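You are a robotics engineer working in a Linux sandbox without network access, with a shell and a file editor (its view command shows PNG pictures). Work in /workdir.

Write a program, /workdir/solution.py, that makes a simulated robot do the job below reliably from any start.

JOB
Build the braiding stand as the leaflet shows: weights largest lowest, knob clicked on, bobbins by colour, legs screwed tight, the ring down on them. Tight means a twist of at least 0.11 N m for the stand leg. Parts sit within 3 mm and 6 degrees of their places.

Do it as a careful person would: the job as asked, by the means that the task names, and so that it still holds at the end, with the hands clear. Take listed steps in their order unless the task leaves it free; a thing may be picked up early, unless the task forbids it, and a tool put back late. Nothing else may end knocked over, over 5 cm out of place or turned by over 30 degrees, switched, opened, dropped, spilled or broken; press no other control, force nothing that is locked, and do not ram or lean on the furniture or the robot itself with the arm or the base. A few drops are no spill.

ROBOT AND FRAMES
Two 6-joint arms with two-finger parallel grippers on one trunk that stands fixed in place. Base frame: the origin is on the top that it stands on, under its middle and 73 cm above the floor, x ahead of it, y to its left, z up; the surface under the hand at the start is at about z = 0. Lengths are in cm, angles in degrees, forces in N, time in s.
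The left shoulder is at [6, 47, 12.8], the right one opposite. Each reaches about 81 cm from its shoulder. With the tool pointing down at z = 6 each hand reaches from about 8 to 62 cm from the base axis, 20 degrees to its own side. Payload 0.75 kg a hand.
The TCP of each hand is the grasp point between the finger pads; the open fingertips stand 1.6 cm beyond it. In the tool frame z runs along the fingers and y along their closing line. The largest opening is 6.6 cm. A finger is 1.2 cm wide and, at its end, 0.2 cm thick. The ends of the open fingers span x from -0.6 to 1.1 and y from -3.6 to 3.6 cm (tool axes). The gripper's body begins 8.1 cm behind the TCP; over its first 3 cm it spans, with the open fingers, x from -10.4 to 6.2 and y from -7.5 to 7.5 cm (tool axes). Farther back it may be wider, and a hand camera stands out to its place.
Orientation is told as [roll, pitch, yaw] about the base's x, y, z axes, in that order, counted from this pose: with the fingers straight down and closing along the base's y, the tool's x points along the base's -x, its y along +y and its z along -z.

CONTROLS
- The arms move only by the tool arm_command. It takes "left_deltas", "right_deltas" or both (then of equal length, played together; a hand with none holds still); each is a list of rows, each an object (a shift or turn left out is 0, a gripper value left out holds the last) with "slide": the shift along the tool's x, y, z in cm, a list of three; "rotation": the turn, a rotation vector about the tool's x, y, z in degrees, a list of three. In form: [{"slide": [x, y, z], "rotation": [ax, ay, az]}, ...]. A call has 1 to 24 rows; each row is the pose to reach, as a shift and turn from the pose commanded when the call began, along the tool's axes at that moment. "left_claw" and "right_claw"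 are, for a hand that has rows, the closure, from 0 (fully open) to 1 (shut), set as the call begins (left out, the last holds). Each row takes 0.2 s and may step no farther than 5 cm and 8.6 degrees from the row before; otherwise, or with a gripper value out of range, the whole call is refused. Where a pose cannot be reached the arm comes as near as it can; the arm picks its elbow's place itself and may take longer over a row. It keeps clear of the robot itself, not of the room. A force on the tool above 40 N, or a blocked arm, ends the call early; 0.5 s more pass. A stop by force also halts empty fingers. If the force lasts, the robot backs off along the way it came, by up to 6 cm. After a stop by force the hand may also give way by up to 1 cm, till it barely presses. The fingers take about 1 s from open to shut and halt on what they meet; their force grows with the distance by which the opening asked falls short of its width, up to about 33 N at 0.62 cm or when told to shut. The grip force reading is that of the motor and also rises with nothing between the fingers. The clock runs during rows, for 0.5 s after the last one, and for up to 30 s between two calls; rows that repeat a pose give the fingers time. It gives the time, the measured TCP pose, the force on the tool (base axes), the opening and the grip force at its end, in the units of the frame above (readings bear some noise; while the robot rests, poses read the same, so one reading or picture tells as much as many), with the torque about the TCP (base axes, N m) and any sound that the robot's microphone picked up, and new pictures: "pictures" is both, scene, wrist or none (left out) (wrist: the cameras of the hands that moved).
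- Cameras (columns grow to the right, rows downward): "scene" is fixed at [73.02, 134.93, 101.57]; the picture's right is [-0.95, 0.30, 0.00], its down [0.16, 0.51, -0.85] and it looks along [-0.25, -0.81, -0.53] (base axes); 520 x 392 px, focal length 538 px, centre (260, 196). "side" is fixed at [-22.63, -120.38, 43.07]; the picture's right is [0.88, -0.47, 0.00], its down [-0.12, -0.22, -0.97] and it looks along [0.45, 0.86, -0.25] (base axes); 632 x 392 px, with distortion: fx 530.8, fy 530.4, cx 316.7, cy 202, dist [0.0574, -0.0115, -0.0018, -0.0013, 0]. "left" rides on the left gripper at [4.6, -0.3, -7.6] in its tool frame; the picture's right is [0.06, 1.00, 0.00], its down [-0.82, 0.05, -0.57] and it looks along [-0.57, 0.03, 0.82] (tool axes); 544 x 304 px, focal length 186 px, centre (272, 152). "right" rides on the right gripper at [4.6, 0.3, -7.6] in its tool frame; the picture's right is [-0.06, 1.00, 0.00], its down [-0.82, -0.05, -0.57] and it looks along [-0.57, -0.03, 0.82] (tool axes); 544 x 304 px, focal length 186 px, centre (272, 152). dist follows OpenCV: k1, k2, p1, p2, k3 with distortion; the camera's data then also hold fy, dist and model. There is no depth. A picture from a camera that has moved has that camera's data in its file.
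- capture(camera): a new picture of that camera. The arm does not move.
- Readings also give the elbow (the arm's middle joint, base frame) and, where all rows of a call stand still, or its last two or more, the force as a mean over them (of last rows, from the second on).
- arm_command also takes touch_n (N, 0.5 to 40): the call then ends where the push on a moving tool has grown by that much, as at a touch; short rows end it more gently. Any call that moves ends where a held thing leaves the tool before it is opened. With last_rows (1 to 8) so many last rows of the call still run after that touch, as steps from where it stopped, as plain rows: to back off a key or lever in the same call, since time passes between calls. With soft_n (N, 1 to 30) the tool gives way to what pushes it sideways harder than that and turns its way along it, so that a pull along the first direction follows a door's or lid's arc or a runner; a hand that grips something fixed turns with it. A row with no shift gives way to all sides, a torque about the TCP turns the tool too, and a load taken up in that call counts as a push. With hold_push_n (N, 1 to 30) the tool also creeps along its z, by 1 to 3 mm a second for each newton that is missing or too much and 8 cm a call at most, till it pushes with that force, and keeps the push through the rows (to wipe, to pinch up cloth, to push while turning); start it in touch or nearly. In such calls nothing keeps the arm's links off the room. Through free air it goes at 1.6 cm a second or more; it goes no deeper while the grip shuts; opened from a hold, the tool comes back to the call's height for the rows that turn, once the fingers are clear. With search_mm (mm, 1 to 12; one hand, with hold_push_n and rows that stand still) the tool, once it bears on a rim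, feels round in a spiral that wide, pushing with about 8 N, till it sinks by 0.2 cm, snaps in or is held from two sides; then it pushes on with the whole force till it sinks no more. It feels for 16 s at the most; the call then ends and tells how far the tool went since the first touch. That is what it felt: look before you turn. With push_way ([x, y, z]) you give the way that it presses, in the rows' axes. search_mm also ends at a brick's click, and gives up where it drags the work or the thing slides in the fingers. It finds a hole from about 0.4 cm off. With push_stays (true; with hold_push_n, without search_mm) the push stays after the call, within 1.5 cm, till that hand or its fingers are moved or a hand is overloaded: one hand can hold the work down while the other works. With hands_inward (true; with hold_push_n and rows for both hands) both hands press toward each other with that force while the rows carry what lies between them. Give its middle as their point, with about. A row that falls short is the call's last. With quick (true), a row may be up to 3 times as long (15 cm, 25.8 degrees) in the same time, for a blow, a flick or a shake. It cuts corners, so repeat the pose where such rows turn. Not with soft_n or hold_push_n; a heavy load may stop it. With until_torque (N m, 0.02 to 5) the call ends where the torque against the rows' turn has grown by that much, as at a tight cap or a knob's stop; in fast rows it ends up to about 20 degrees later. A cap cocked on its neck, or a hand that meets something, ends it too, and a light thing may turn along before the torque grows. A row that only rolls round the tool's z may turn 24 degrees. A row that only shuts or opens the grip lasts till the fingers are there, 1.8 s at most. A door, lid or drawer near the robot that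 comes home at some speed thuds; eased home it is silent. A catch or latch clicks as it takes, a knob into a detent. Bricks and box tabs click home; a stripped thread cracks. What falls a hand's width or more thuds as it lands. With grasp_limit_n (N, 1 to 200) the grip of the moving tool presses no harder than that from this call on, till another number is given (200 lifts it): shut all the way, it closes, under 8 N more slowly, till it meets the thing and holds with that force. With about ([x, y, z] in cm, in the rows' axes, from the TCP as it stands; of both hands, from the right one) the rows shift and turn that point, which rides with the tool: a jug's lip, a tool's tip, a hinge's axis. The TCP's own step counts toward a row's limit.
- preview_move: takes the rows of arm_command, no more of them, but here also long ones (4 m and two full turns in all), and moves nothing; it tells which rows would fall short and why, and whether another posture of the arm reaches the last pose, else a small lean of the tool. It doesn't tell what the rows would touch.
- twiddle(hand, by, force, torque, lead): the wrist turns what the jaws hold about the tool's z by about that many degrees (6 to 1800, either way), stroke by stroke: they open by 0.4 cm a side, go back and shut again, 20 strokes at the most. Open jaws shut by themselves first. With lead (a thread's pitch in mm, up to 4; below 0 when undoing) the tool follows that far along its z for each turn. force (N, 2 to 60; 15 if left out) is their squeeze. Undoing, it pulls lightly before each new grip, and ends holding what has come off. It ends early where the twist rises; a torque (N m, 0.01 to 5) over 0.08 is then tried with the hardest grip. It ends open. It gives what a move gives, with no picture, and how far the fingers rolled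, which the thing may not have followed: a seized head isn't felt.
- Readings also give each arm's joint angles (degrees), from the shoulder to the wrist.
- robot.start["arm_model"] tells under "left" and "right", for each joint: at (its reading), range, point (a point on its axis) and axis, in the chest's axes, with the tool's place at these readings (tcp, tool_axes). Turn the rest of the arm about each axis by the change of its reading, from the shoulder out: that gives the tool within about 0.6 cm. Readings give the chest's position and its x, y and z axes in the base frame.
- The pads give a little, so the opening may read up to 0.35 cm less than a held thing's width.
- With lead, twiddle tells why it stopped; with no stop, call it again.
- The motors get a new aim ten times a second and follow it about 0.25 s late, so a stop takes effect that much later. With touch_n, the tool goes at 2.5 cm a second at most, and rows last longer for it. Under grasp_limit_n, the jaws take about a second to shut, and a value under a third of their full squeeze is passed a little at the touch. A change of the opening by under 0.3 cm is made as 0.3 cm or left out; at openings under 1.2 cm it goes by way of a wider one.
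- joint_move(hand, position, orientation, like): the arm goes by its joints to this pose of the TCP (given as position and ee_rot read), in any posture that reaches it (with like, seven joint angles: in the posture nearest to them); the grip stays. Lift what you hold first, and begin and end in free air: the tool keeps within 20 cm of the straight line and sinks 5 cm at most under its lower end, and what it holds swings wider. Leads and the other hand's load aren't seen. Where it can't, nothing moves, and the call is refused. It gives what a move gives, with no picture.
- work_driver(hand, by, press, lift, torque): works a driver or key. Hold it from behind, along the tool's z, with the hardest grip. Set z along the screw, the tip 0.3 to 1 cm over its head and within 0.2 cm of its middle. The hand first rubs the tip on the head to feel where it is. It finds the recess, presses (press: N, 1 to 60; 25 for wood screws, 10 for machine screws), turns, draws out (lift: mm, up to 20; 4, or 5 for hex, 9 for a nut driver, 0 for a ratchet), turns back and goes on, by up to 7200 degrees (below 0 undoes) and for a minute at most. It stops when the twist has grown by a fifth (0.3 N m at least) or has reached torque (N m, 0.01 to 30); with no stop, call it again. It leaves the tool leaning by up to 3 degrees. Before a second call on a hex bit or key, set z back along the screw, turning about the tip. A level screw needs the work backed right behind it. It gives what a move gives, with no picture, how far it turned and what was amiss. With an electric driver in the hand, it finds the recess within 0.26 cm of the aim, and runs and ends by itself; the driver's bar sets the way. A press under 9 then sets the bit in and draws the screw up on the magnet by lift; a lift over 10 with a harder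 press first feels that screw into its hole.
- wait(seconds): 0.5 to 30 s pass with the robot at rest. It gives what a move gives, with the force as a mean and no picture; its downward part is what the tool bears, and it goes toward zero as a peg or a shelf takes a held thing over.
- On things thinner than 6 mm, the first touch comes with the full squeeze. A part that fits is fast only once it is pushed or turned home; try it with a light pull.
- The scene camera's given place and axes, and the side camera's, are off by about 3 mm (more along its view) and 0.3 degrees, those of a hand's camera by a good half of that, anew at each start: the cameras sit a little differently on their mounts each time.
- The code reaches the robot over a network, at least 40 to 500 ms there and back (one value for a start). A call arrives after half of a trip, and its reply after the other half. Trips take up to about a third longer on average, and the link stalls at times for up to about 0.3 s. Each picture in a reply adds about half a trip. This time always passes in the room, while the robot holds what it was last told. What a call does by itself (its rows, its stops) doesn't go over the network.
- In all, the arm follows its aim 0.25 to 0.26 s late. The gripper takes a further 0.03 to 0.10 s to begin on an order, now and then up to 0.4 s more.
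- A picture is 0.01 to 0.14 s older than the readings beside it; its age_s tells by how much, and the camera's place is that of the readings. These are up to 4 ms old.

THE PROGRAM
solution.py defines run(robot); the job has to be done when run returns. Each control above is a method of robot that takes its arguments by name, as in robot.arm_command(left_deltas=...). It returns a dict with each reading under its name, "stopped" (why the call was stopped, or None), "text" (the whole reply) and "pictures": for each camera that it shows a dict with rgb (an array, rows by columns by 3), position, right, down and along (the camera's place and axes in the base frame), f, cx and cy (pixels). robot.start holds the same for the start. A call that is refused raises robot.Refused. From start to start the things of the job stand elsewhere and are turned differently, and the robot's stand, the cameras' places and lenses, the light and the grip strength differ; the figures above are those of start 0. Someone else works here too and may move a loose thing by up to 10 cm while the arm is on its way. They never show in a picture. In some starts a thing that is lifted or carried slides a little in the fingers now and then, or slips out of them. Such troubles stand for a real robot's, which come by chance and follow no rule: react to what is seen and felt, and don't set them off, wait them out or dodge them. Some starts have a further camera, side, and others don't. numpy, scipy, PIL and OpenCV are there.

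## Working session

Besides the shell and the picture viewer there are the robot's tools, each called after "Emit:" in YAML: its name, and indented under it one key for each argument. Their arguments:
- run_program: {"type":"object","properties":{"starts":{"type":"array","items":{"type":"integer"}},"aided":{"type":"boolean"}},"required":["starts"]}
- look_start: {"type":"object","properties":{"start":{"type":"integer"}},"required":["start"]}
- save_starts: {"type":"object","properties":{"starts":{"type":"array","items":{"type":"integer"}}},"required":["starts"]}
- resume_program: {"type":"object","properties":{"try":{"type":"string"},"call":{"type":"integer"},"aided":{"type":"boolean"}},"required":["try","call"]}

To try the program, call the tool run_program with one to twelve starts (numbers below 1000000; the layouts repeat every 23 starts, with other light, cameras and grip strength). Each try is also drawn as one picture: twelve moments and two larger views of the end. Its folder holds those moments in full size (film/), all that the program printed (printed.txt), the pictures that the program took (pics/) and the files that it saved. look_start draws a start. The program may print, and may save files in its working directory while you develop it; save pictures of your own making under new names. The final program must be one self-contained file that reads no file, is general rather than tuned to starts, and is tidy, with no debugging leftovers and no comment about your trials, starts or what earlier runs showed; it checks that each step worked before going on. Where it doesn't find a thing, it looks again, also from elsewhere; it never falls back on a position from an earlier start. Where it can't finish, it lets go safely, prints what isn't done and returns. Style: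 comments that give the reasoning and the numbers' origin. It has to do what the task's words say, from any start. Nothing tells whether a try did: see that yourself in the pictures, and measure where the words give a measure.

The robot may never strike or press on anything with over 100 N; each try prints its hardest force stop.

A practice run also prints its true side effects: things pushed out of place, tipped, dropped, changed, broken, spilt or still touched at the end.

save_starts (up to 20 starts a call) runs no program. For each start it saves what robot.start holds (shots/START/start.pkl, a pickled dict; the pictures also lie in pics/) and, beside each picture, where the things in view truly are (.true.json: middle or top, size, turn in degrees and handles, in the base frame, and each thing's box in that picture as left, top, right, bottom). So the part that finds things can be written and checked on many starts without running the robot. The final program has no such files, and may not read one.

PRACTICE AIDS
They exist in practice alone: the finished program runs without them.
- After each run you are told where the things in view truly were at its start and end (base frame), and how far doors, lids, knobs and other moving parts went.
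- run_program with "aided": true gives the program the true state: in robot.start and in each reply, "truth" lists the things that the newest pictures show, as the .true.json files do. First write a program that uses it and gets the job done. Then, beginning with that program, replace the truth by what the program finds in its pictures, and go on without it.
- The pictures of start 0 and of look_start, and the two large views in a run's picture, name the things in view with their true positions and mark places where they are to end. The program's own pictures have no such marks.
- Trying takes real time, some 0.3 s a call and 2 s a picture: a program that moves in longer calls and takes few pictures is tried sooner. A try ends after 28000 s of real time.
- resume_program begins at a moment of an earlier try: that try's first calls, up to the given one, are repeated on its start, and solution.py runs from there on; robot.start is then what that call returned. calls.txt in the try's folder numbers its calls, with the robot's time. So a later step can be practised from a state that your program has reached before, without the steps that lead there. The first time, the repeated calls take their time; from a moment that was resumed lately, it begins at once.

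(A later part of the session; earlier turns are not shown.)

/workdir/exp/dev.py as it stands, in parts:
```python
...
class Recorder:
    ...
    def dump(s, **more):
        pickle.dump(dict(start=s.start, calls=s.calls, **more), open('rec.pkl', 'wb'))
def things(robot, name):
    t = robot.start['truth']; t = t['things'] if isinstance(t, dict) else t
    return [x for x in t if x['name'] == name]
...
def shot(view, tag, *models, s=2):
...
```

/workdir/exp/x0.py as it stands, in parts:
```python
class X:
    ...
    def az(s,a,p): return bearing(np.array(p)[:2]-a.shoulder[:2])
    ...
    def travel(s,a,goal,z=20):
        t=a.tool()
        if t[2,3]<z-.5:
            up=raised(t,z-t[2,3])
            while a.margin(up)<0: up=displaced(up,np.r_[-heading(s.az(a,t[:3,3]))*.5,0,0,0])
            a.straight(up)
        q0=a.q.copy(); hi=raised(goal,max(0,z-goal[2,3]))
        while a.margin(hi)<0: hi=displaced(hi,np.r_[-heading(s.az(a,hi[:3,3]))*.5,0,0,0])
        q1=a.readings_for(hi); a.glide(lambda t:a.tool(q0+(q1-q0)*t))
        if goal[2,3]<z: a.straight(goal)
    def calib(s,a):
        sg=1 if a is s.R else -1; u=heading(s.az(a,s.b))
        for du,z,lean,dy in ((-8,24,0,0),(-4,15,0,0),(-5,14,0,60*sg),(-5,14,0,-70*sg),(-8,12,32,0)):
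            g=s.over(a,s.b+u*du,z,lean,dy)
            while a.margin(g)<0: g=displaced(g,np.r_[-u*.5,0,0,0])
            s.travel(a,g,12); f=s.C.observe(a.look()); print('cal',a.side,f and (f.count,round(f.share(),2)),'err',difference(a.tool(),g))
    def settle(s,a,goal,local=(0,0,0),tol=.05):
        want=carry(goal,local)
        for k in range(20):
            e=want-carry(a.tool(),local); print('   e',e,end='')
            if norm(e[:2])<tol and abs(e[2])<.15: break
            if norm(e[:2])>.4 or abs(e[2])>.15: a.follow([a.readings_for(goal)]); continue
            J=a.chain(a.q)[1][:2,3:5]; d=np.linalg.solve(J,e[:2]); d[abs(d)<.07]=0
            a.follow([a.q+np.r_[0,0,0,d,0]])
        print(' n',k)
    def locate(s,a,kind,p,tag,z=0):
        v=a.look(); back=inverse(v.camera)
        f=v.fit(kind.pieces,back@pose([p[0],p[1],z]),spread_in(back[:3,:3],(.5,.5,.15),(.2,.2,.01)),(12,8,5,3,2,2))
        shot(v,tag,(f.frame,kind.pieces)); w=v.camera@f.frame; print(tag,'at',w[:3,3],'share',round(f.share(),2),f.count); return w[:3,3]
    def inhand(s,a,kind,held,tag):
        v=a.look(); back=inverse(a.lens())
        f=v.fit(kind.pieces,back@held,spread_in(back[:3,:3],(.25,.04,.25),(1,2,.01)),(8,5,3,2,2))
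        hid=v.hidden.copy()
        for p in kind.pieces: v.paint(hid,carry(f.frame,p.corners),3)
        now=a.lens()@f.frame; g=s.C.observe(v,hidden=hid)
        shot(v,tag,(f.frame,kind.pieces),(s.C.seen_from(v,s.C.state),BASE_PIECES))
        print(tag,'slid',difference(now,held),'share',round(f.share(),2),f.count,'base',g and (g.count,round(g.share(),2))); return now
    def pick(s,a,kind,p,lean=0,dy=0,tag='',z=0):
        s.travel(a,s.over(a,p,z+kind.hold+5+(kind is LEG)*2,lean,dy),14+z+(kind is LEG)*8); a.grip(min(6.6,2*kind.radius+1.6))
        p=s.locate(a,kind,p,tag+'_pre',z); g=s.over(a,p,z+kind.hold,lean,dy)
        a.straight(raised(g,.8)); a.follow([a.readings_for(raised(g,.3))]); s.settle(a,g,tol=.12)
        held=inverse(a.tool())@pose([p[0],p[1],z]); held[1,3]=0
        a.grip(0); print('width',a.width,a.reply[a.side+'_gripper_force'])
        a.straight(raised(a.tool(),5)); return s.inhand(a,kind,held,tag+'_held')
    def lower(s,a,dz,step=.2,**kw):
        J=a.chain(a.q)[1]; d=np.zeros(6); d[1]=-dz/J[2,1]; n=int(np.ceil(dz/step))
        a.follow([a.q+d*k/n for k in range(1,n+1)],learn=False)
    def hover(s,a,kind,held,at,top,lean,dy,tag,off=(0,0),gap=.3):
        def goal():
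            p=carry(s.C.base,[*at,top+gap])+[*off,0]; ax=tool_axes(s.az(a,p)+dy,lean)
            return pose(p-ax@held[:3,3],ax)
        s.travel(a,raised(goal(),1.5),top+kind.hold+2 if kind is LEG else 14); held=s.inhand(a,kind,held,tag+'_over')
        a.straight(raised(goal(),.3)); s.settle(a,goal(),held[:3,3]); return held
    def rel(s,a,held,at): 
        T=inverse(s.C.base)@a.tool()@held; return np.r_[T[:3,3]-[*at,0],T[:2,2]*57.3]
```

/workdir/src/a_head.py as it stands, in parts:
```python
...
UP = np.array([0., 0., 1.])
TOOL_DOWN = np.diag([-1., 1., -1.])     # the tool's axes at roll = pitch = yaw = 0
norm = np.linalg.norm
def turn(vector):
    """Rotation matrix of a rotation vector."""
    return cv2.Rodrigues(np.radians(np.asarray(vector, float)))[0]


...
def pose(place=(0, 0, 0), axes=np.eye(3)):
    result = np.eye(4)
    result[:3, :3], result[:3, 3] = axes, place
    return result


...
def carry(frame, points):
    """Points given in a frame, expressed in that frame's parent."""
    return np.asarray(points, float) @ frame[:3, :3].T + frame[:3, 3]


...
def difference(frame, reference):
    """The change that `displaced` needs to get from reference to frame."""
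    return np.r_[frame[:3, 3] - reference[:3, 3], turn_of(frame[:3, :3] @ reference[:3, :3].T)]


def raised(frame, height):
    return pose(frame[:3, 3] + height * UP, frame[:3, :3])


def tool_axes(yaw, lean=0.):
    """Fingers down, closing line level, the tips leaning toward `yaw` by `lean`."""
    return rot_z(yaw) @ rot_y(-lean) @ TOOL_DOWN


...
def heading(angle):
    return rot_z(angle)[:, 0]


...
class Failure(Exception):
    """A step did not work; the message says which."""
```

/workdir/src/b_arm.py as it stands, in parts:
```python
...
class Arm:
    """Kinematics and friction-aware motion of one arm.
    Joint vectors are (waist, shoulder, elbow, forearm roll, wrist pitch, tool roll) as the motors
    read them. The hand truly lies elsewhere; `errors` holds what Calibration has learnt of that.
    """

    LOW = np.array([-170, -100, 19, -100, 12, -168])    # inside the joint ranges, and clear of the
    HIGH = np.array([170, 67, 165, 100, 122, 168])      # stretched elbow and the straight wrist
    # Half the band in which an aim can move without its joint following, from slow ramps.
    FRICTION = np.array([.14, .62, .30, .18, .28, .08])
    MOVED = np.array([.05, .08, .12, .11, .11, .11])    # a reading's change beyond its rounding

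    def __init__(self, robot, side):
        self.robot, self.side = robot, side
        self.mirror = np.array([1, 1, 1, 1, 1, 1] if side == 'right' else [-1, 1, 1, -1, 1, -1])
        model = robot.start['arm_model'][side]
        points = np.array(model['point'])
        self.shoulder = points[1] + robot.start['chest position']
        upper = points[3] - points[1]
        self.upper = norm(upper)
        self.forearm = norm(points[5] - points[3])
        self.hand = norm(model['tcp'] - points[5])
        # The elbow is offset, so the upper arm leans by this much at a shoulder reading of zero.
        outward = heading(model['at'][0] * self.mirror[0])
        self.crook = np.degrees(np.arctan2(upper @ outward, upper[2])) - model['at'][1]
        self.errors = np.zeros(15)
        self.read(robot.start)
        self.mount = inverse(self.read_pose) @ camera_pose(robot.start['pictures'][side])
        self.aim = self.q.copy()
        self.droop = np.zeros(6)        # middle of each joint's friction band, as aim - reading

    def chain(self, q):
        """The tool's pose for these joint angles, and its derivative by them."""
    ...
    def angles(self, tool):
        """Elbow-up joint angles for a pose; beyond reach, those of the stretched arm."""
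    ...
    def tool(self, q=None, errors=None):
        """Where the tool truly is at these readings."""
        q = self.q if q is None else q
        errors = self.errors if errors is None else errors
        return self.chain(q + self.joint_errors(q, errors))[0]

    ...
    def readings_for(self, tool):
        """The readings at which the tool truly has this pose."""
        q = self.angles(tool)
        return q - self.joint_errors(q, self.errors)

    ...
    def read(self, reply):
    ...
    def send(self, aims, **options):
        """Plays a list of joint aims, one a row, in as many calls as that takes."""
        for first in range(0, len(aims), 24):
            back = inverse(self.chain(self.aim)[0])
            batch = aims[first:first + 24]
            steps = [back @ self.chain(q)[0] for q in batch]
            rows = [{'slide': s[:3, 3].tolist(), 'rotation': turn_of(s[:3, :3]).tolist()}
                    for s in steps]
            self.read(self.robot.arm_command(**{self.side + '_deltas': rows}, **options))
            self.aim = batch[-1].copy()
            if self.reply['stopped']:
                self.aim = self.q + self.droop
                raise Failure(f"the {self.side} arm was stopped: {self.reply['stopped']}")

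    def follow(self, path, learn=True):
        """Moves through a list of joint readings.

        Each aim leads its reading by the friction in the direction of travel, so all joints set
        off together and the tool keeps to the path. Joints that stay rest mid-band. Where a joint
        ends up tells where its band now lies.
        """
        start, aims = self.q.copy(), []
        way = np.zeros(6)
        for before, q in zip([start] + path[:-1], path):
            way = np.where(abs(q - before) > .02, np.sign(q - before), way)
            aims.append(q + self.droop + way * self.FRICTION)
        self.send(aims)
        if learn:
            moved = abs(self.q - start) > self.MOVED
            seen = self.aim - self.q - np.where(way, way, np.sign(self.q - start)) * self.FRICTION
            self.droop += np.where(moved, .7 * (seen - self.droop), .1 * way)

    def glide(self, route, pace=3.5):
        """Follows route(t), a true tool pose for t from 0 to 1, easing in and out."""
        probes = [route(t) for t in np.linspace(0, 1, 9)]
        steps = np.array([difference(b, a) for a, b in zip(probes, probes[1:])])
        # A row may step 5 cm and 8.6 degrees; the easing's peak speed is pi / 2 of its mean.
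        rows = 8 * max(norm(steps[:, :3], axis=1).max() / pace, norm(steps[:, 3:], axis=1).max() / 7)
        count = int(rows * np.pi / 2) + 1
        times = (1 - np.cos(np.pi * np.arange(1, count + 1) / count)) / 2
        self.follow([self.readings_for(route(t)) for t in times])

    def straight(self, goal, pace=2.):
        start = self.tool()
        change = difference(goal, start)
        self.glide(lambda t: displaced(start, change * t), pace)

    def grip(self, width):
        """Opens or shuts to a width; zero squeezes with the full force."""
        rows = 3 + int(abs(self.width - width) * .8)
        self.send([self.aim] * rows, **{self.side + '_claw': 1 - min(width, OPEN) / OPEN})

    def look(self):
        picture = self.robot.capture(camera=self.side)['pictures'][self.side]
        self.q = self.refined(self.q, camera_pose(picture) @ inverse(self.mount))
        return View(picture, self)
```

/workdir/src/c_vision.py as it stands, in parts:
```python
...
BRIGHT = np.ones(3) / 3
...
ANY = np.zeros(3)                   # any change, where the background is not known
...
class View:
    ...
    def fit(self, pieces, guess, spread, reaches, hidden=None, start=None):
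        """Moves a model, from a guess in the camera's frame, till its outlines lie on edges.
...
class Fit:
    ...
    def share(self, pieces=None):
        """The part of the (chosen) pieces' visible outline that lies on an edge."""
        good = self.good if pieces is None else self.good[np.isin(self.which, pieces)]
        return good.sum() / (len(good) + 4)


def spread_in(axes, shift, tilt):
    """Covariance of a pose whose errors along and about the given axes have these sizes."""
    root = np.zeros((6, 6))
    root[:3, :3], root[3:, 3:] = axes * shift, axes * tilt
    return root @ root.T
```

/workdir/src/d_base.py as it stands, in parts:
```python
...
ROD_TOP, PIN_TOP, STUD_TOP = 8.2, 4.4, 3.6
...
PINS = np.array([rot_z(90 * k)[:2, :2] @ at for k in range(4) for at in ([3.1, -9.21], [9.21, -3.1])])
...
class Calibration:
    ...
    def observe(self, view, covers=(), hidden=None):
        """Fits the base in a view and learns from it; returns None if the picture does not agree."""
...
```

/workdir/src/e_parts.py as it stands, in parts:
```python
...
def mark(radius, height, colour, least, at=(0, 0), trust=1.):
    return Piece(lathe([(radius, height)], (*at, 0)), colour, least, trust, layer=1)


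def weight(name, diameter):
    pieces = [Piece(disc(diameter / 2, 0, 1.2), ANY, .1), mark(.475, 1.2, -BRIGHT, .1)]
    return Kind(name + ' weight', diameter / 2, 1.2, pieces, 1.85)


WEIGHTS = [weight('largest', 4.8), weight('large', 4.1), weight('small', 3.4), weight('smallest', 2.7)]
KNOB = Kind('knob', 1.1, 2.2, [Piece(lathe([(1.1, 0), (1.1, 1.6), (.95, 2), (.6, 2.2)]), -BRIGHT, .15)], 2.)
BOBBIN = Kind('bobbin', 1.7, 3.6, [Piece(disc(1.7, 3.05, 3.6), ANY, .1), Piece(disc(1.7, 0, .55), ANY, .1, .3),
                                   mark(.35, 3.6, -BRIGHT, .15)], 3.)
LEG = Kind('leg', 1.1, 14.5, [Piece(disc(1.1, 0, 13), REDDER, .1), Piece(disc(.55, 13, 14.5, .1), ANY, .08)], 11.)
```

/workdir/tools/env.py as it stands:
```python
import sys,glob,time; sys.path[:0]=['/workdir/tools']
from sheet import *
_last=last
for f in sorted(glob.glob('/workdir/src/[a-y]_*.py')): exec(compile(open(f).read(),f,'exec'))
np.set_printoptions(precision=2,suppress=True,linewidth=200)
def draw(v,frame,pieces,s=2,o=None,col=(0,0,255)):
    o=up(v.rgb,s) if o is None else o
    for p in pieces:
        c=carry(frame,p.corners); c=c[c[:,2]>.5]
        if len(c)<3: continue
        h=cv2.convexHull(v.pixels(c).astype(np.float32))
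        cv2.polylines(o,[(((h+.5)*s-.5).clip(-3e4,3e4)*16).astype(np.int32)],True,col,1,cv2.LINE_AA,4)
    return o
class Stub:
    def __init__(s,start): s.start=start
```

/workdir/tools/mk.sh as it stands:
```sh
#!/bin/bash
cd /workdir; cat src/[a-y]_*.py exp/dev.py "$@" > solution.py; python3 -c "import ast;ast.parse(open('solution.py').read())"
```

View /workdir/view/a.png

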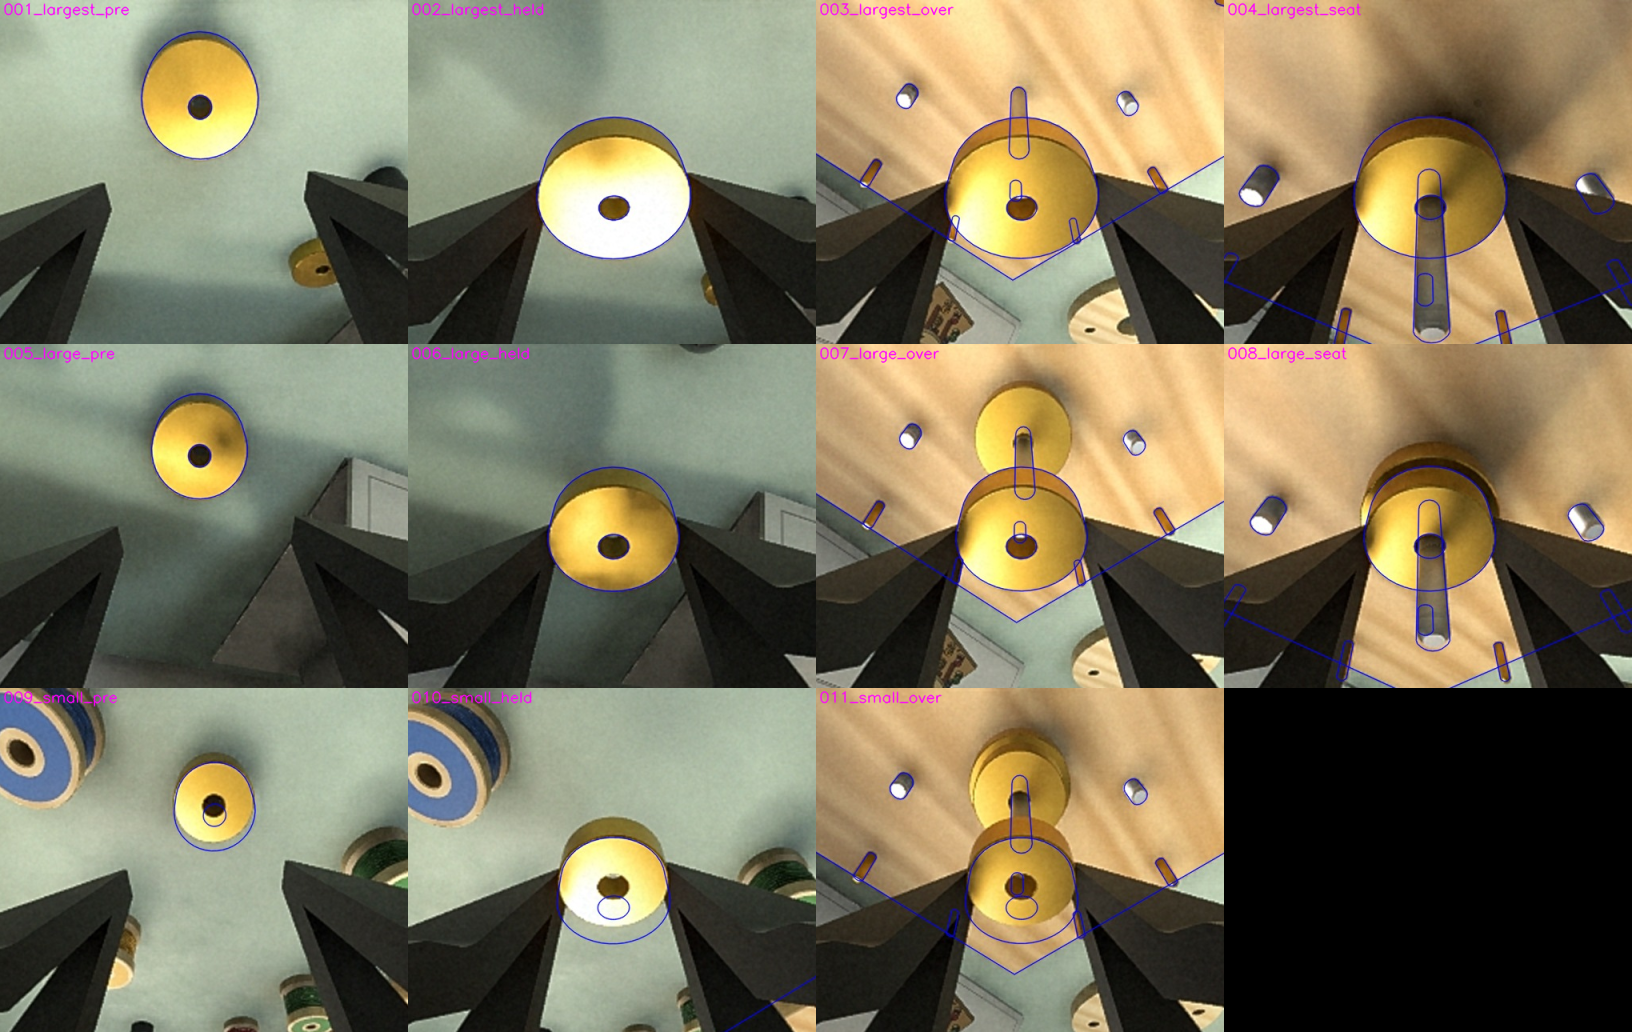

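```bash
cd /workdir && python3 - <<'E'
s=open('src/b_arm.py').read()
s=s.replace('''            if self.reply['stopped']:
                self.aim = self.q + self.droop
                raise Failure(f"the {self.side} arm was stopped: {self.reply['stopped']}")
''','''            if self.reply['stopped']:       # the robot then takes the measured pose as its aim
                self.aim = self.q.copy()
                if not options:
                    raise Failure(f"the {self.side} arm was stopped: {self.reply['stopped']}")
                return
''')
open('src/b_arm.py','w').write(s)
s=open('src/e_parts.py').read()
s=s.replace("mark(.475, 1.2, -BRIGHT, .1)]","mark(diameter / 2 - .04, 1.2, ANY, .1, trust=.3),\n              mark(.475, 1.2, -BRIGHT, .1)]")
open('src/e_parts.py','w').write(s)
s=open('exp/x0.py').read()
s=s.replace("f=v.fit(kind.pieces,back@pose([p[0],p[1],z]),spread_in(back[:3,:3],(.5,.5,.15),(.2,.2,.01)),(12,8,5,3,2,2))",
"f=max([v.fit(kind.pieces,back@pose([p[0],p[1],z]),spread_in(back[:3,:3],(.7,.7,.15),(.2,.2,.01)),(6,4,3,2,2),start=back@pose([p[0]+dx,p[1]+dy,z])) for dx in(-.6,0,.6) for dy in(-.6,0,.6)],key=lambda f:f.share())")
s=s.replace("g=s.C.observe(v,hidden=hid)","g=s.C.observe(v,hidden=hid) if 'held' not in tag else None")
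s=s.replace("round(f.share(),2)","'%.2f'%f.share()").replace("round(g.share(),2)","'%.2f'%g.share()")
s=s.replace("print('   e',e,end='')","pass").replace("print(' n',k)","print(' n',k,e)")
s+='''    def search(s,a,push=5,mm=5):
        a.send([a.aim]*3,hold_push_n=push,search_mm=mm,push_way=(a.tool()[:3,:3].T@-UP).tolist()); print(a.reply['stopped'], a.reply['text'].split('\\n')[-1][:200])
    def insert(s,a,kind,held,at,top,seat,tag):
        print('hover',s.rel(a,held,at))
        s.lower(a,.9); print('low',s.rel(a,held,at),a.force)
        if s.rel(a,held,at)[2]>top-.25:
            s.search(a); print('search',s.rel(a,held,at),a.force)
        r=s.rel(a,held,at); a.straight(raised(a.tool(),seat-r[2]),1.); print('seat',s.rel(a,held,at),a.force)
'''
open('exp/x0.py','w').write(s)
E
cat > exp/x2.py <<'E'
def run(robot):
    robot=Recorder(robot)
    try: go(robot)
    finally: robot.dump()
def go(robot):
    x=X(robot); R,L=x.R,x.L
    x.calib(L); x.travel(L,pose([30,38,30],tool_axes(0)),26); x.calib(R)
    for kind,name,k,off in zip(WEIGHTS,('largest','large','small','smallest'),range(4),(0,0,0,0)):
        p=things(robot,name+' counterweight')[0]['centre']
        held=x.pick(R,kind,p,10,0,name)
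        held=x.hover(R,kind,held,(0,0),ROD_TOP,10,0,name,(off,0)); x.insert(R,kind,held,(0,0),ROD_TOP,2.2+1.2*k,name)
        R.grip(2*kind.radius+1.); R.straight(raised(R.tool(),7))
    kind=KNOB; held=x.pick(R,kind,things(robot,'weight knob')[0]['centre'],10,0,'knob')
    held=x.hover(R,kind,held,(0,0),ROD_TOP,10,0,'knob'); print('hover',x.rel(R,held,(0,0)))
    for k in range(14):
        q=R.aim.copy(); J=R.chain(R.q)[1]; q[:5]+=np.linalg.solve(np.vstack([J[:3,:5],J[3:5,:5]]),[0,0,-.25,0,0]); R.send([q,q,q])
        print(k,x.rel(R,held,(0,0)),R.force,{a:b for a,b in R.reply.items() if 'sound' in a or 'heard' in a})
        if R.force[2]>30: break
    print(R.reply.keys()); print(R.reply['text'])
    x.inhand(R,kind,held,'knob_seat'); R.follow([R.q]); R.grip(4); R.straight(raised(R.tool(),7))
    v=R.look(); shot(v,'end')
    B=sorted(things(robot,'braiding bobbin'),key=lambda t:-t['centre'][0])
    for t,k,off in zip(B,(0,7,6,5,1),(0,.1,.15,.2,.3)):
        kind=BOBBIN; held=x.pick(R,kind,t['centre'],10,0,'bob')
        held=x.hover(R,kind,held,PINS[k],PIN_TOP,10,0,'bob',(off,0)); x.insert(R,kind,held,PINS[k],PIN_TOP,2.2,'bob')
        x.inhand(R,kind,held,'bob_seat'); R.grip(4.6); R.straight(raised(R.tool(),7))
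E
tools/mk.sh exp/x0.py exp/x2.py
```

```text
(no output)
```

Emit:
run_program:
  starts: [8]
  aided: true

```text
start 8: the program crashed; ended at 82 s after 50 calls; force stops 1, the hardest at 40 N; side effects: bs weight a is still touched; picture: runs/012_start8/film.png
truly, at the start (base frame, cm): braiding stand base middle [25.3, -1.6, 4.1], turned -6.0 degrees; largest counterweight middle [49.5, -26.5, 0.6], turned -89.0 degrees; large counterweight middle [18.9, -33.8, 0.6], turned -27.0 degrees; small counterweight middle [39.5, -30.5, 0.6], turned -82.0 degrees; smallest counterweight middle [40.9, -16.6, 0.6], turned -179.0 degrees; braiding bobbin middle [31.5, -24.7, 1.8], turned -97.0 degrees; braiding bobbin middle [28.0, -37.9, 1.8], turned 49.0 degrees; braiding bobbin middle [25.7, -18.5, 1.8], turned -84.0 degrees; braiding bobbin middle [41.8, -23.7, 1.8], turned -8.0 degrees; braiding bobbin middle [42.9, -43.3, 1.8], turned 28.0 degrees; braiding bobbin middle [15.2, -19.8, 1.8], turned 79.0 degrees; braiding bobbin middle [29.5, -30.7, 1.8], turned -98.0 degrees; braiding bobbin middle [34.4, -18.7, 1.8], turned -98.0 degrees; top ring middle [41.8, 22.9, 0.8], turned -175.0 degrees; weight knob middle [56.9, -29.8, 1.1], turned 84.0 degrees; stand leg middle [27.4, 32.4, 8.7], turned -125.0 degrees
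truly, at the end (base frame, cm): braiding stand base middle [25.3, -1.6, 4.1], turned -6.0 degrees; largest counterweight middle [51.1, -31.8, 0.6], turned -87.0 degrees; large counterweight middle [18.9, -33.8, 0.6], turned -27.0 degrees; small counterweight middle [39.5, -30.5, 0.6], turned -82.0 degrees; smallest counterweight middle [40.9, -16.6, 0.6], turned -179.0 degrees; braiding bobbin middle [31.5, -24.7, 1.8], turned -97.0 degrees; braiding bobbin middle [28.0, -37.9, 1.8], turned 49.0 degrees; braiding bobbin middle [25.7, -18.5, 1.8], turned -84.0 degrees; braiding bobbin middle [41.8, -23.7, 1.8], turned -8.0 degrees; braiding bobbin middle [42.9, -43.3, 1.8], turned 28.0 degrees; braiding bobbin middle [15.2, -19.8, 1.8], turned 79.0 degrees; braiding bobbin middle [29.5, -30.7, 1.8], turned -98.0 degrees; braiding bobbin middle [34.4, -18.7, 1.8], turned -98.0 degrees; top ring middle [41.8, 22.9, 0.8], turned -175.0 degrees; weight knob middle [56.9, -29.8, 1.1], turned 84.0 degrees; stand leg middle [27.4, 32.4, 8.7], turned -125.0 degrees
cal left (328, '0.90') err [ 0.13 -0.24 -0.54  0.25 -0.64  0.65]
cal left (364, '0.86') err [ 0.   -0.02  0.23  0.01 -0.12  0.59]
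cal left (362, '0.83') err [-0.   -0.04 -0.34 -0.06 -0.08  0.28]
cal left (329, '0.85') err [-0.12 -0.12  0.16 -0.24  0.13 -0.66]
cal left (413, '0.85') err [ 0.03  0.01 -0.17  0.09  0.03  0.4 ]
cal right (336, '0.93') err [-0.62 -0.29 -0.42  0.17  3.13  2.07]
cal right (390, '0.91') err [ 0.36 -0.11 -0.2  -0.22  0.36  0.09]
cal right (400, '0.89') err [-0.05 -0.03 -0.13 -0.04 -0.19 -0.01]
cal right (313, '0.87') err [-0.08 -0.1   0.02 -0.07  0.09  0.09]
cal right (411, '0.86') err [ 0.22  0.11  0.14 -0.15 -0.22 -0.16]
largest_pre at [ 49.67 -27.48   0.01] share 0.08 21
Traceback (most recent call last):
  File "solution.py", line 672, in run
    try: go(robot)
         ~~^^^^^^^
  File "solution.py", line 679, in go
    held=x.pick(R,kind,p,10,0,name)
  File "solution.py", line 647, in pick
    a.straight(raised(g,.8)); a.follow([a.readings_for(raised(g,.3))]); s.settle(a,g,tol=.12)
                                                                        ~~~~~~~~^^^^^^^^^^^^^
  File "solution.py", line 628, in settle
    if norm(e[:2])>.4 or abs(e[2])>.15: a.follow([a.readings_for(goal)]); continue
                                        ~~~~~~~~^^^^^^^^^^^^^^^^^^^^^^^^
  File "solution.py", line 227, in follow
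    self.send(aims)
    ~~~~~~~~~^^^^^^
  File "solution.py", line 212, in send
    raise Failure(f"the {self.side} arm was stopped: {self.reply['stopped']}")
<run_path>.Failure: the right arm was stopped: stopped in row 1 (right hand): the force on the tool passed its limit at 40 N (the readings are from after the stop); the commanded pose is now the measured one
```

```bash
cd /workdir && python3 - <<'E'
s=open('exp/x0.py').read()
s=s.replace("""        p=s.locate(a,kind,p,tag+'_pre',z); g=""","""        a.look(); c=[t['centre'] for t in s.robot.last_truth if abs(t['size'][0]-2*kind.radius)<.1 and abs(t['size'][2]-kind.height)<.1]
        c=min(c,key=lambda c:norm(np.array(c[:2])-p[:2]))
        if norm(np.array(c[:2])-p[:2])>1 and kind is not LEG: print('MOVED'); return s.pick(a,kind,c,lean,dy,tag,z)
        p=s.locate(a,kind,p,tag+'_pre',z); g=""")
open('exp/x0.py','w').write(s)
E
tools/mk.sh exp/x0.py exp/x2.py
```

```text
(no output)
```

Emit:
run_program:
  starts: [8]
  aided: true

```text
start 8: the program crashed; ended at 110 s after 48 calls; force stops 1, the hardest at 44 N; side effects: bs weight a is still touched; picture: runs/013_start8/film.png
truly, at the start (base frame, cm): braiding stand base middle [25.3, -1.6, 4.1], turned -6.0 degrees; largest counterweight middle [49.5, -26.5, 0.6], turned -89.0 degrees; large counterweight middle [18.9, -33.8, 0.6], turned -27.0 degrees; small counterweight middle [39.5, -30.5, 0.6], turned -82.0 degrees; smallest counterweight middle [40.9, -16.6, 0.6], turned -179.0 degrees; braiding bobbin middle [31.5, -24.7, 1.8], turned -97.0 degrees; braiding bobbin middle [28.0, -37.9, 1.8], turned 49.0 degrees; braiding bobbin middle [25.7, -18.5, 1.8], turned -84.0 degrees; braiding bobbin middle [41.8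, -23.7, 1.8], turned -8.0 degrees; braiding bobbin middle [42.9, -43.3, 1.8], turned 28.0 degrees; braiding bobbin middle [15.2, -19.8, 1.8], turned 79.0 degrees; braiding bobbin middle [29.5, -30.7, 1.8], turned -98.0 degrees; braiding bobbin middle [34.4, -18.7, 1.8], turned -98.0 degrees; top ring middle [41.8, 22.9, 0.8], turned -175.0 degrees; weight knob middle [56.9, -29.8, 1.1], turned 84.0 degrees; stand leg middle [27.4, 32.4, 8.7], turned -125.0 degrees
truly, at the end (base frame, cm): braiding stand base middle [25.2, -2.0, 4.1], turned -6.0 degrees; largest counterweight middle [25.2, -2.0, 2.9], turned -44.0 degrees; large counterweight middle [18.9, -33.8, 0.6], turned -27.0 degrees; small counterweight middle [39.5, -30.5, 0.6], turned -82.0 degrees; smallest counterweight middle [40.9, -16.6, 0.6], turned -179.0 degrees; braiding bobbin middle [31.5, -24.7, 1.8], turned -97.0 degrees; braiding bobbin middle [28.0, -37.9, 1.8], turned 49.0 degrees; braiding bobbin middle [25.7, -18.5, 1.8], turned -84.0 degrees; braiding bobbin middle [41.8, -23.7, 1.8], turned -8.0 degrees; braiding bobbin middle [42.9, -43.3, 1.8], turned 28.0 degrees; braiding bobbin middle [15.2, -19.8, 1.8], turned 79.0 degrees; braiding bobbin middle [29.5, -30.7, 1.8], turned -98.0 degrees; braiding bobbin middle [34.4, -18.7, 1.8], turned -98.0 degrees; top ring middle [41.8, 22.9, 0.8], turned -175.0 degrees; weight knob middle [56.9, -29.8, 1.1], turned 84.0 degrees; stand leg middle [27.4, 32.4, 8.7], turned -125.0 degrees
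85') err [-0.12 -0.12  0.16 -0.24  0.13 -0.66]
cal left (413, '0.85') err [ 0.03  0.01 -0.17  0.09  0.03  0.4 ]
cal right (332, '0.93') err [-0.62 -0.33 -0.38  0.14  3.04  2.01]
cal right (392, '0.91') err [ 0.36 -0.1  -0.2  -0.15  0.52 -0.08]
cal right (398, '0.88') err [ 0.02 -0.03 -0.13 -0.22 -0.22  0.13]
cal right (318, '0.88') err [-0.19 -0.16 -0.14 -0.25  0.29  0.05]
cal right (394, '0.84') err [ 0.24  0.34  0.56  0.61 -0.68  0.11]
largest_pre at [ 48.89 -26.77   0.05] share 0.91 241
 n 1 [0.06 0.01 0.1 ]
width 4.7 32.4
largest_held slid [-0.02  0.02 -0.02  0.22 -0.74 -0.  ] share 0.90 212 base None
largest_over slid [-0.03 -0.    0.1  -0.19 -0.87 -0.  ] share 0.93 217 base (237, '0.84')
 n 4 [-0.02  0.03 -0.07]
hover [ 0.02 -0.03  8.57 -0.59 -1.84]
low [ 0.   -0.    8.27 -0.44 -1.66] [-0.1 -0.7 -0.3]
None chest axes: [[1.0, 0.0, 0.0001], [0.0, 1.0, 0.0], [-0.0001, 0.0, 1.0]]
search [-0.02 -0.39  2.05 -0.85 -2.58] [-1.1  3.5  7.7]
Traceback (most recent call last):
  File "solution.py", line 675, in run
    try: go(robot)
         ~~^^^^^^^
  File "solution.py", line 683, in go
    held=x.hover(R,kind,held,(0,0),ROD_TOP,10,0,name,(off,0)); x.insert(R,kind,held,(0,0),ROD_TOP,2.2+1.2*k,name)
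                                                               ~~~~~~~~^^^^^^^^^^^^^^^^^^^^^^^^^^^^^^^^^^^^^^^^^^
  File "solution.py", line 672, in insert
    r=s.rel(a,held,at); a.straight(raised(a.tool(),seat-r[2]),1.); print('seat',s.rel(a,held,at),a.force)
                        ~~~~~~~~~~^^^^^^^^^^^^^^^^^^^^^^^^^^^^^^^
  File "solution.py", line 246, in straight
    self.glide(lambda t: displaced(start, change * t), pace)
    ~~~~~~~~~~^^^^^^^^^^^^^^^^^^^^^^^^^^^^^^^^^^^^^^^^^^^^^^
  File "solution.py", line 241, in glide
    self.follow([self.readings_for(route(t)) for t in times])
    ~~~~~~~~~~~^^^^^^^^^^^^^^^^^^^^^^^^^^^^^^^^^^^^^^^^^^^^^^
  File "solution.py", line 227, in follow
    self.send(aims)
    ~~~~~~~~~^^^^^^
  File "solution.py", line 212, in send
    raise Failure(f"the {self.side} arm was stopped: {self.reply['stopped']}")
<run_path>.Failure: the right arm was stopped: stopped in row 1 (right hand): the force on the tool passed its limit at 44 N (the readings are from after the stop); the commanded pose is now the measured one
```

```bash
cd /workdir && cat > tools/t9.py <<'E'
exec(open('/workdir/tools/env.py').read())
r=rec(sys.argv[1]); a=Arm(Stub(r['start']),'right'); T=a.chain(a.aim)[0]; q0=a.q.copy(); aim0=a.aim.copy()
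for i,(n,kw,rp) in enumerate(r['calls']):
    if n!='arm_command' or 'right_deltas' not in kw: continue
    row=kw['right_deltas'][-1]; T=T@pose(row['slide'],turn(row['rotation'])); aim=a.angles(T); a.read(rp)
    dq=a.q-q0
    if int(sys.argv[2])<=i<=int(sys.argv[3]):
        print(i,len(kw['right_deltas']),' | '.join('%5.2f %5.2f'%(np.clip(dq[j],-9,9),aim[j]-a.q[j]) for j in range(6)),a.force)
    q0=a.q.copy(); aim0=aim
E
python3 tools/t9.py runs/011_start0 14 62
```

```text
14 6  0.06  0.14 |  5.60  0.36 |  7.55  0.47 | -1.10 -0.27 | -9.00 -0.39 |  1.00 -0.03 [1.5 0.4 2.3]
15 3  0.01  0.14 |  0.09  0.27 |  0.07  0.40 | -0.02 -0.25 | -0.11 -0.28 | -0.04  0.01 [0.7 0.3 2.7]
17 4 -0.01  0.01 |  3.18  0.35 |  5.46  0.33 | -0.30 -0.15 | -8.63 -0.06 | -0.07 -0.17 [0.9 0.  2.4]
18 1  0.08  0.07 |  0.80  0.20 |  0.17  0.41 |  0.20  0.03 | -0.50 -0.25 | -0.18 -0.00 [1.  0.2 3.1]
19 1 -0.01 -0.24 |  0.32  0.16 |  0.08  0.55 | -0.11 -0.34 | -0.28 -0.60 | -0.11  0.36 [0.3 0.2 2.5]
20 8 -0.08 -0.16 |  0.01  0.15 |  0.14  0.41 | -0.20 -0.13 | -0.24 -0.36 |  0.69 -0.32 [-0.9  0.3  4.2]
21 4 -0.12 -0.03 | -5.77 -0.97 | -2.96 -0.76 | -0.39  0.22 |  9.00  0.14 |  0.29 -0.22 [ 0.7  0.6 -7.1]
23 6  0.02  0.04 | -5.83 -1.09 | -7.87 -0.81 |  0.48 -0.11 |  9.00  0.41 | -0.60  0.29 [ 1.  -0.4 -6. ]
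24 20  9.00  0.17 |  9.00 -0.42 | -9.00 -0.30 | -0.57  0.49 |  9.00 -0.29 |  0.14 -0.04 [-5.3 -8.4 -3.3]
25 2  0.04 -0.02 |  0.05 -1.70 |  2.49  1.19 |  0.59  0.65 | -3.58 -1.18 | -0.31 -0.04 [4.  7.1 0.3]
27 2  0.03 -0.18 |  0.38 -0.57 |  2.64  0.84 |  0.02  0.67 | -3.01 -0.52 |  0.29 -0.07 [0.4 0.8 0.2]
28 1 -0.01 -0.06 |  0.05 -1.17 |  0.40  0.16 | -0.14  0.39 |  0.20  0.15 | -0.03 -0.07 [ 0.1  0.8 -1.9]
29 1 -0.05 -0.21 | -0.09 -1.83 | -0.09 -0.19 |  0.32  0.60 | -0.11 -0.57 | -0.18 -0.14 [ 2.6  3.8 -3.2]
30 1  0.01 -0.09 |  0.04 -1.22 |  0.10 -0.13 | -0.40  0.53 | -0.38  0.12 | -0.01 -0.06 [ 4.4  6.  -0.1]
31 1  0.01 -0.09 | -0.05 -1.14 |  0.05 -0.08 |  0.21  0.87 |  0.68  0.04 |  0.01 -0.08 [-0.3 -0.6 -2.8]
32 1 -0.00 -0.07 | -0.01 -1.17 | -0.02 -0.02 |  0.05  0.62 | -0.03 -0.93 | -0.01 -0.06 [-1.2 -2.4 -2.8]
33 1  0.00 -0.08 |  0.02 -1.20 | -0.06  0.03 | -0.27  0.68 | -0.27 -0.73 |  0.10 -0.18 [-0.1 -0.3 -2.2]
34 1  0.00 -0.08 | -0.01 -1.18 |  0.10 -0.14 |  0.49  0.71 | -0.80  0.01 |  0.02 -0.09 [ 3.9  6.6 -0.1]
35 1 -0.02 -0.05 | -0.03 -1.16 | -0.01 -0.03 | -0.09  0.20 |  0.62  0.38 |  0.00 -0.08 [ 2.5  4.1 -2.6]
36 1  0.01 -0.08 |  0.01 -1.20 | -0.01 -0.02 | -0.49  0.64 |  0.16 -0.06 | -0.00 -0.07 [-0.1 -0.2 -2.6]
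37 1  0.01 -0.08 | -0.01 -1.17 |  0.01 -0.05 |  0.50  0.73 |  0.00 -0.71 |  0.01 -0.09 [-1.8 -2.7 -3.6]
38 1 -0.01 -0.07 | -0.04 -1.14 |  0.01 -0.04 | -0.21  0.38 | -0.40 -0.42 | -0.01 -0.06 [ 1.   2.2 -1.3]
39 1 -0.03 -0.05 |  0.00 -1.19 |  0.01 -0.04 |  0.02  0.56 |  0.30  0.00 | -0.07 -0.01 [ 0.7  0.6 -2.6]
40 5  0.01 -0.08 |  0.58 -0.20 | -0.02 -0.02 | -0.04  0.62 |  0.01 -0.26 | -0.04 -0.04 [-3.6 -4.8 -1.4]
41 9  0.09 -0.16 |  2.78 -0.25 |  5.62  0.42 | -0.11  0.68 | -8.88 -0.54 |  0.18 -0.24 [-0.7 -0.5  1.4]
43 3 -0.05 -0.11 |  0.02 -0.27 |  0.07  0.35 |  0.23  0.45 | -0.12 -0.42 | -0.28  0.04 [0.1 1.  1.7]
44 6 -0.07 -0.17 | -3.24 -1.81 | -7.52 -0.42 |  0.18  0.59 |  9.00  0.12 | -0.39  0.15 [ 1.   1.5 -3.5]
45 3  0.00 -0.09 | -0.80 -1.56 | -3.65 -0.94 |  0.00  0.51 |  4.45  0.46 |  0.00  0.10 [-1.   1.8 -4.4]
46 15 -9.00 -0.08 | -7.31 -1.37 |  9.00  0.20 |  0.03  0.08 | -4.80 -0.24 |  0.51  0.20 [ 9.8  4.2 -0.2]
47 6  0.26  0.05 |  3.15  0.34 |  8.75  0.14 | -0.32  0.30 | -9.00 -0.30 |  0.27 -0.12 [1.  0.8 2.3]
48 3  0.00  0.05 |  0.03  0.32 |  0.02  0.12 |  0.00  0.30 | -0.02 -0.29 |  0.00 -0.13 [1.4 0.8 2.6]
50 4 -0.06 -0.32 |  2.36  0.27 |  5.10  0.46 |  0.31  0.39 | -7.18 -0.50 | -0.20 -0.23 [0.9 1.1 1.6]
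51 1 -0.24 -0.17 |  0.70  0.08 |  0.41  0.58 | -0.22  0.08 | -0.80 -0.59 | -0.14 -0.12 [-2.  -0.5  2.3]
52 1  0.07  0.12 |  0.16  0.07 |  0.04  0.87 | -0.18  0.24 | -0.27 -0.88 |  0.34 -0.24 [ 1.2 -0.3  3.4]
53 7  0.05  0.07 |  0.02  0.05 |  0.11  0.76 |  0.03  0.21 | -0.28 -0.60 | -0.18 -0.06 [ 3.  -0.6  5.9]
54 4 -0.03 -0.00 | -3.52 -1.61 | -2.94 -0.70 |  0.25  0.14 |  7.27  0.14 | -0.16 -0.10 [ 0.8  0.7 -5.6]
56 7  0.02 -0.03 | -4.05 -1.51 | -9.00 -0.21 |  0.11 -0.04 |  9.00 -0.36 | -0.05  0.02 [ 1.   0.4 -5.4]
57 15  9.00  0.16 |  8.92 -0.40 | -9.00 -0.03 | -0.76  0.43 |  4.56 -0.27 | -0.01  0.05 [-5.5 -8.9 -3.1]
58 2  0.09  0.11 |  0.14 -0.27 |  3.23  0.55 |  0.15  1.00 | -3.85 -0.37 |  0.28 -0.15 [1.  2.  1.3]
60 2  0.01 -0.22 |  0.43 -0.29 |  1.70  0.57 |  0.53  0.73 | -1.49 -0.59 | -0.16 -0.26 [0.9 1.2 1.4]
61 1 -0.11 -0.20 |  0.09 -0.27 |  0.47  0.53 | -0.05  0.31 | -0.74 -0.43 | -0.14 -0.03 [-0.1  1.4  2.4]
62 5  0.00 -0.08 |  1.01 -0.35 |  0.09  0.15 |  0.11  0.39 | -0.01 -0.18 | -0.02 -0.00 [-2.5 -4.1 -0.3]
```

```bash
cd /workdir && python3 - <<'E'
s=open('src/b_arm.py').read()
s=s.replace('''    MOVED = np.array([.05, .08, .12, .11, .11, .11])    # a reading's change beyond its rounding
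''','')
s=s.replace('''        self.droop = np.zeros(6)        # middle of each joint's friction band, as aim - reading
''','''        self.aim_known = True
        # Middle (as aim - reading) and half width of each joint's friction band, with covariances.
        self.bands = np.c_[np.zeros(6), self.FRICTION]
        self.band_spread = np.array([np.diag([.3, .3 * half]) ** 2 for half in self.FRICTION])
''')
a=s.index('    def follow('); b=s.index('    def glide(')
s=s[:a]+'''    def follow(self, path, learn=True, urge=0.):
        """Moves through a list of joint readings.

        Each aim leads its reading by the friction in the direction of travel (and by `urge` more),
        so all joints set off together and the tool keeps to the path. Joints that stay rest
        mid-band. Where a joint ends up after a free move tells where its band now lies.
        """
        start, aims = self.q.copy(), []
        way = np.zeros(6)
        for before, q in zip([start] + path[:-1], path):
            way = np.where(abs(q - before) > .02, np.sign(q - before), way)
            aims.append(q + self.bands[:, 0] + way * (self.bands[:, 1] + urge))
        self.send(aims)
        # The arm's weight shifts the bands as it moves, by about a degree in 50 cm.
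        travelled = norm(difference(self.chain(self.q)[0], self.chain(start)[0])[:3])
        self.band_spread[:, 0, 0] += .03 ** 2 + (.02 * travelled) ** 2
        for k in np.flatnonzero(learn & (way * (self.q - start) > .25)):
            row, spread = np.array([1, way[k]]), self.band_spread[k]
            gain = spread @ row / (row @ spread @ row + .15 ** 2)
            self.bands[k] += gain * (self.aim[k] - self.q[k] - row @ self.bands[k])
            spread -= np.outer(gain, row @ spread)

    def guess_aim(self):
        """After a call that moved the aim by itself, it lies somewhere in the friction band."""
        self.aim, self.aim_known = self.q + self.bands[:, 0], False

    def renew_aim(self):
        """In free air, joint_move gives the arm an aim that is known again."""
        if not self.aim_known:
            self.aim = self.q + self.bands[:, 0]
            at = self.chain(self.aim)[0]
            angles = Rotation.from_matrix(at[:3, :3] @ TOOL_DOWN).as_euler('xyz', degrees=True)
            self.read(self.robot.joint_move(hand=self.side, position=at[:3, 3].tolist(),
                                            orientation=angles.tolist(),
                                            like=self.reply[self.side + '_joint angles']))
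            self.aim_known = True

'''+s[b:]
s=s.replace('''                self.aim = self.q.copy()
                if not options:''','''                self.aim, self.aim_known = self.q.copy(), False
                if not options:''')
s=s.replace("def glide(self, route, pace=3.5):","def glide(self, route, pace=3.5, learn=True):").replace("for t in times])","for t in times], learn)")
s=s.replace("def straight(self, goal, pace=2.):","def straight(self, goal, pace=2., learn=True):").replace("change * t), pace)","change * t), pace, learn)")
open('src/b_arm.py','w').write(s)
s=open('exp/x0.py').read()
a=s.index('    def settle('); b=s.index('    def locate(')
s=s[:a]+'''    def settle(s,a,goal,local=(0,0,0),tol=.06):
        want=carry(goal,local); urge=np.zeros(6); o=[]
        for k in range(20):
            e=want-carry(a.tool(),local); o.append('%.0f/%.0f'%(norm(e[:2])*100,e[2]*100))
            if norm(e[:2])<tol and abs(e[2])<.2: break
            q=a.q.copy()
            if norm(e[:2])>.5 or abs(e[2])>.2: d=a.readings_for(goal)-q
            else:
                J=a.chain(a.q)[1][:2,3:5]; d=np.linalg.solve(J,e[:2]); d[abs(d)<.07]=0; d=np.r_[0,0,0,d,0]
            a.follow([q+d],urge=urge); urge=np.where((a.q-q)*np.sign(d)<.06,np.minimum(urge+.1,.5),0)*(d!=0)
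        print(' settle',' '.join(o))
'''+s[b:]
a=s.index('    def search(')
s=s[:a]+'''    def search(s,a,push=5,mm=4):
        a.send([a.aim]*3,hold_push_n=push,search_mm=mm,push_way=(a.tool()[:3,:3].T@-UP).tolist()); print(a.reply['stopped'], [v for k,v in a.reply.items() if 'went' in k])
        if not a.reply['stopped']: a.guess_aim(); a.aim[1]+=.9
    def sink(s,a,dz):
        q=a.aim.copy(); d=np.zeros(6); d[1]=-dz/a.chain(a.q)[1][2,1]; a.send([q+d*k/3 for k in (1,2,3)])
    def insert(s,a,kind,held,at,top,seat,tag):
        print('hover',s.rel(a,held,at),a.bands[:,1])
        s.lower(a,1.1); print('low',s.rel(a,held,at),a.force)
        for k in range(2):
            if s.rel(a,held,at)[2]>top-.3: s.sink(a,.4); print('sink',s.rel(a,held,at),a.force)
        if s.rel(a,held,at)[2]>top-.3:
            s.search(a); print('search',s.rel(a,held,at),a.force)
        if seat is None: return
        r=s.rel(a,held,at); a.straight(raised(a.tool(),seat-r[2]),1.,False); print('seat',s.rel(a,held,at),a.force)
'''
s=s.replace("gap=.3","gap=.5").replace("        t=a.tool()\n","        a.renew_aim(); t=a.tool()\n")
s=s.replace("a.straight(raised(goal(),.3)); s.settle(a,goal(),held[:3,3])","a.straight(goal()); s.settle(a,goal(),held[:3,3])")
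s=s.replace("+[*off,0];","+[*off,0]; p=p+heading(s.az(a,p))*gap*(12.8-top)/54;")
s=s.replace("raised(goal(),1.5)","raised(goal(),2)")
open('exp/x0.py','w').write(s)
s=open('exp/x2.py').read()
s=s.replace("range(4),(0,0,0,0)","range(4),(0,.1,.15,.2)")
s=s.replace("print('hover',x.rel(R,held,(0,0)))\n","x.insert(R,kind,held,(0,0),ROD_TOP,None,'knob')\n")
s=s.replace("{a:b for a,b in R.reply.items() if 'sound' in a or 'heard' in a}","[(a,b) for a,b in R.reply.items() if not a.startswith(('left','right','chest','t','pic','stopped'))]").replace("print(R.reply.keys()); print(R.reply['text'])","pass")
open('exp/x2.py','w').write(s)
E
tools/mk.sh exp/x0.py exp/x2.py
```

```text
(no output)
```

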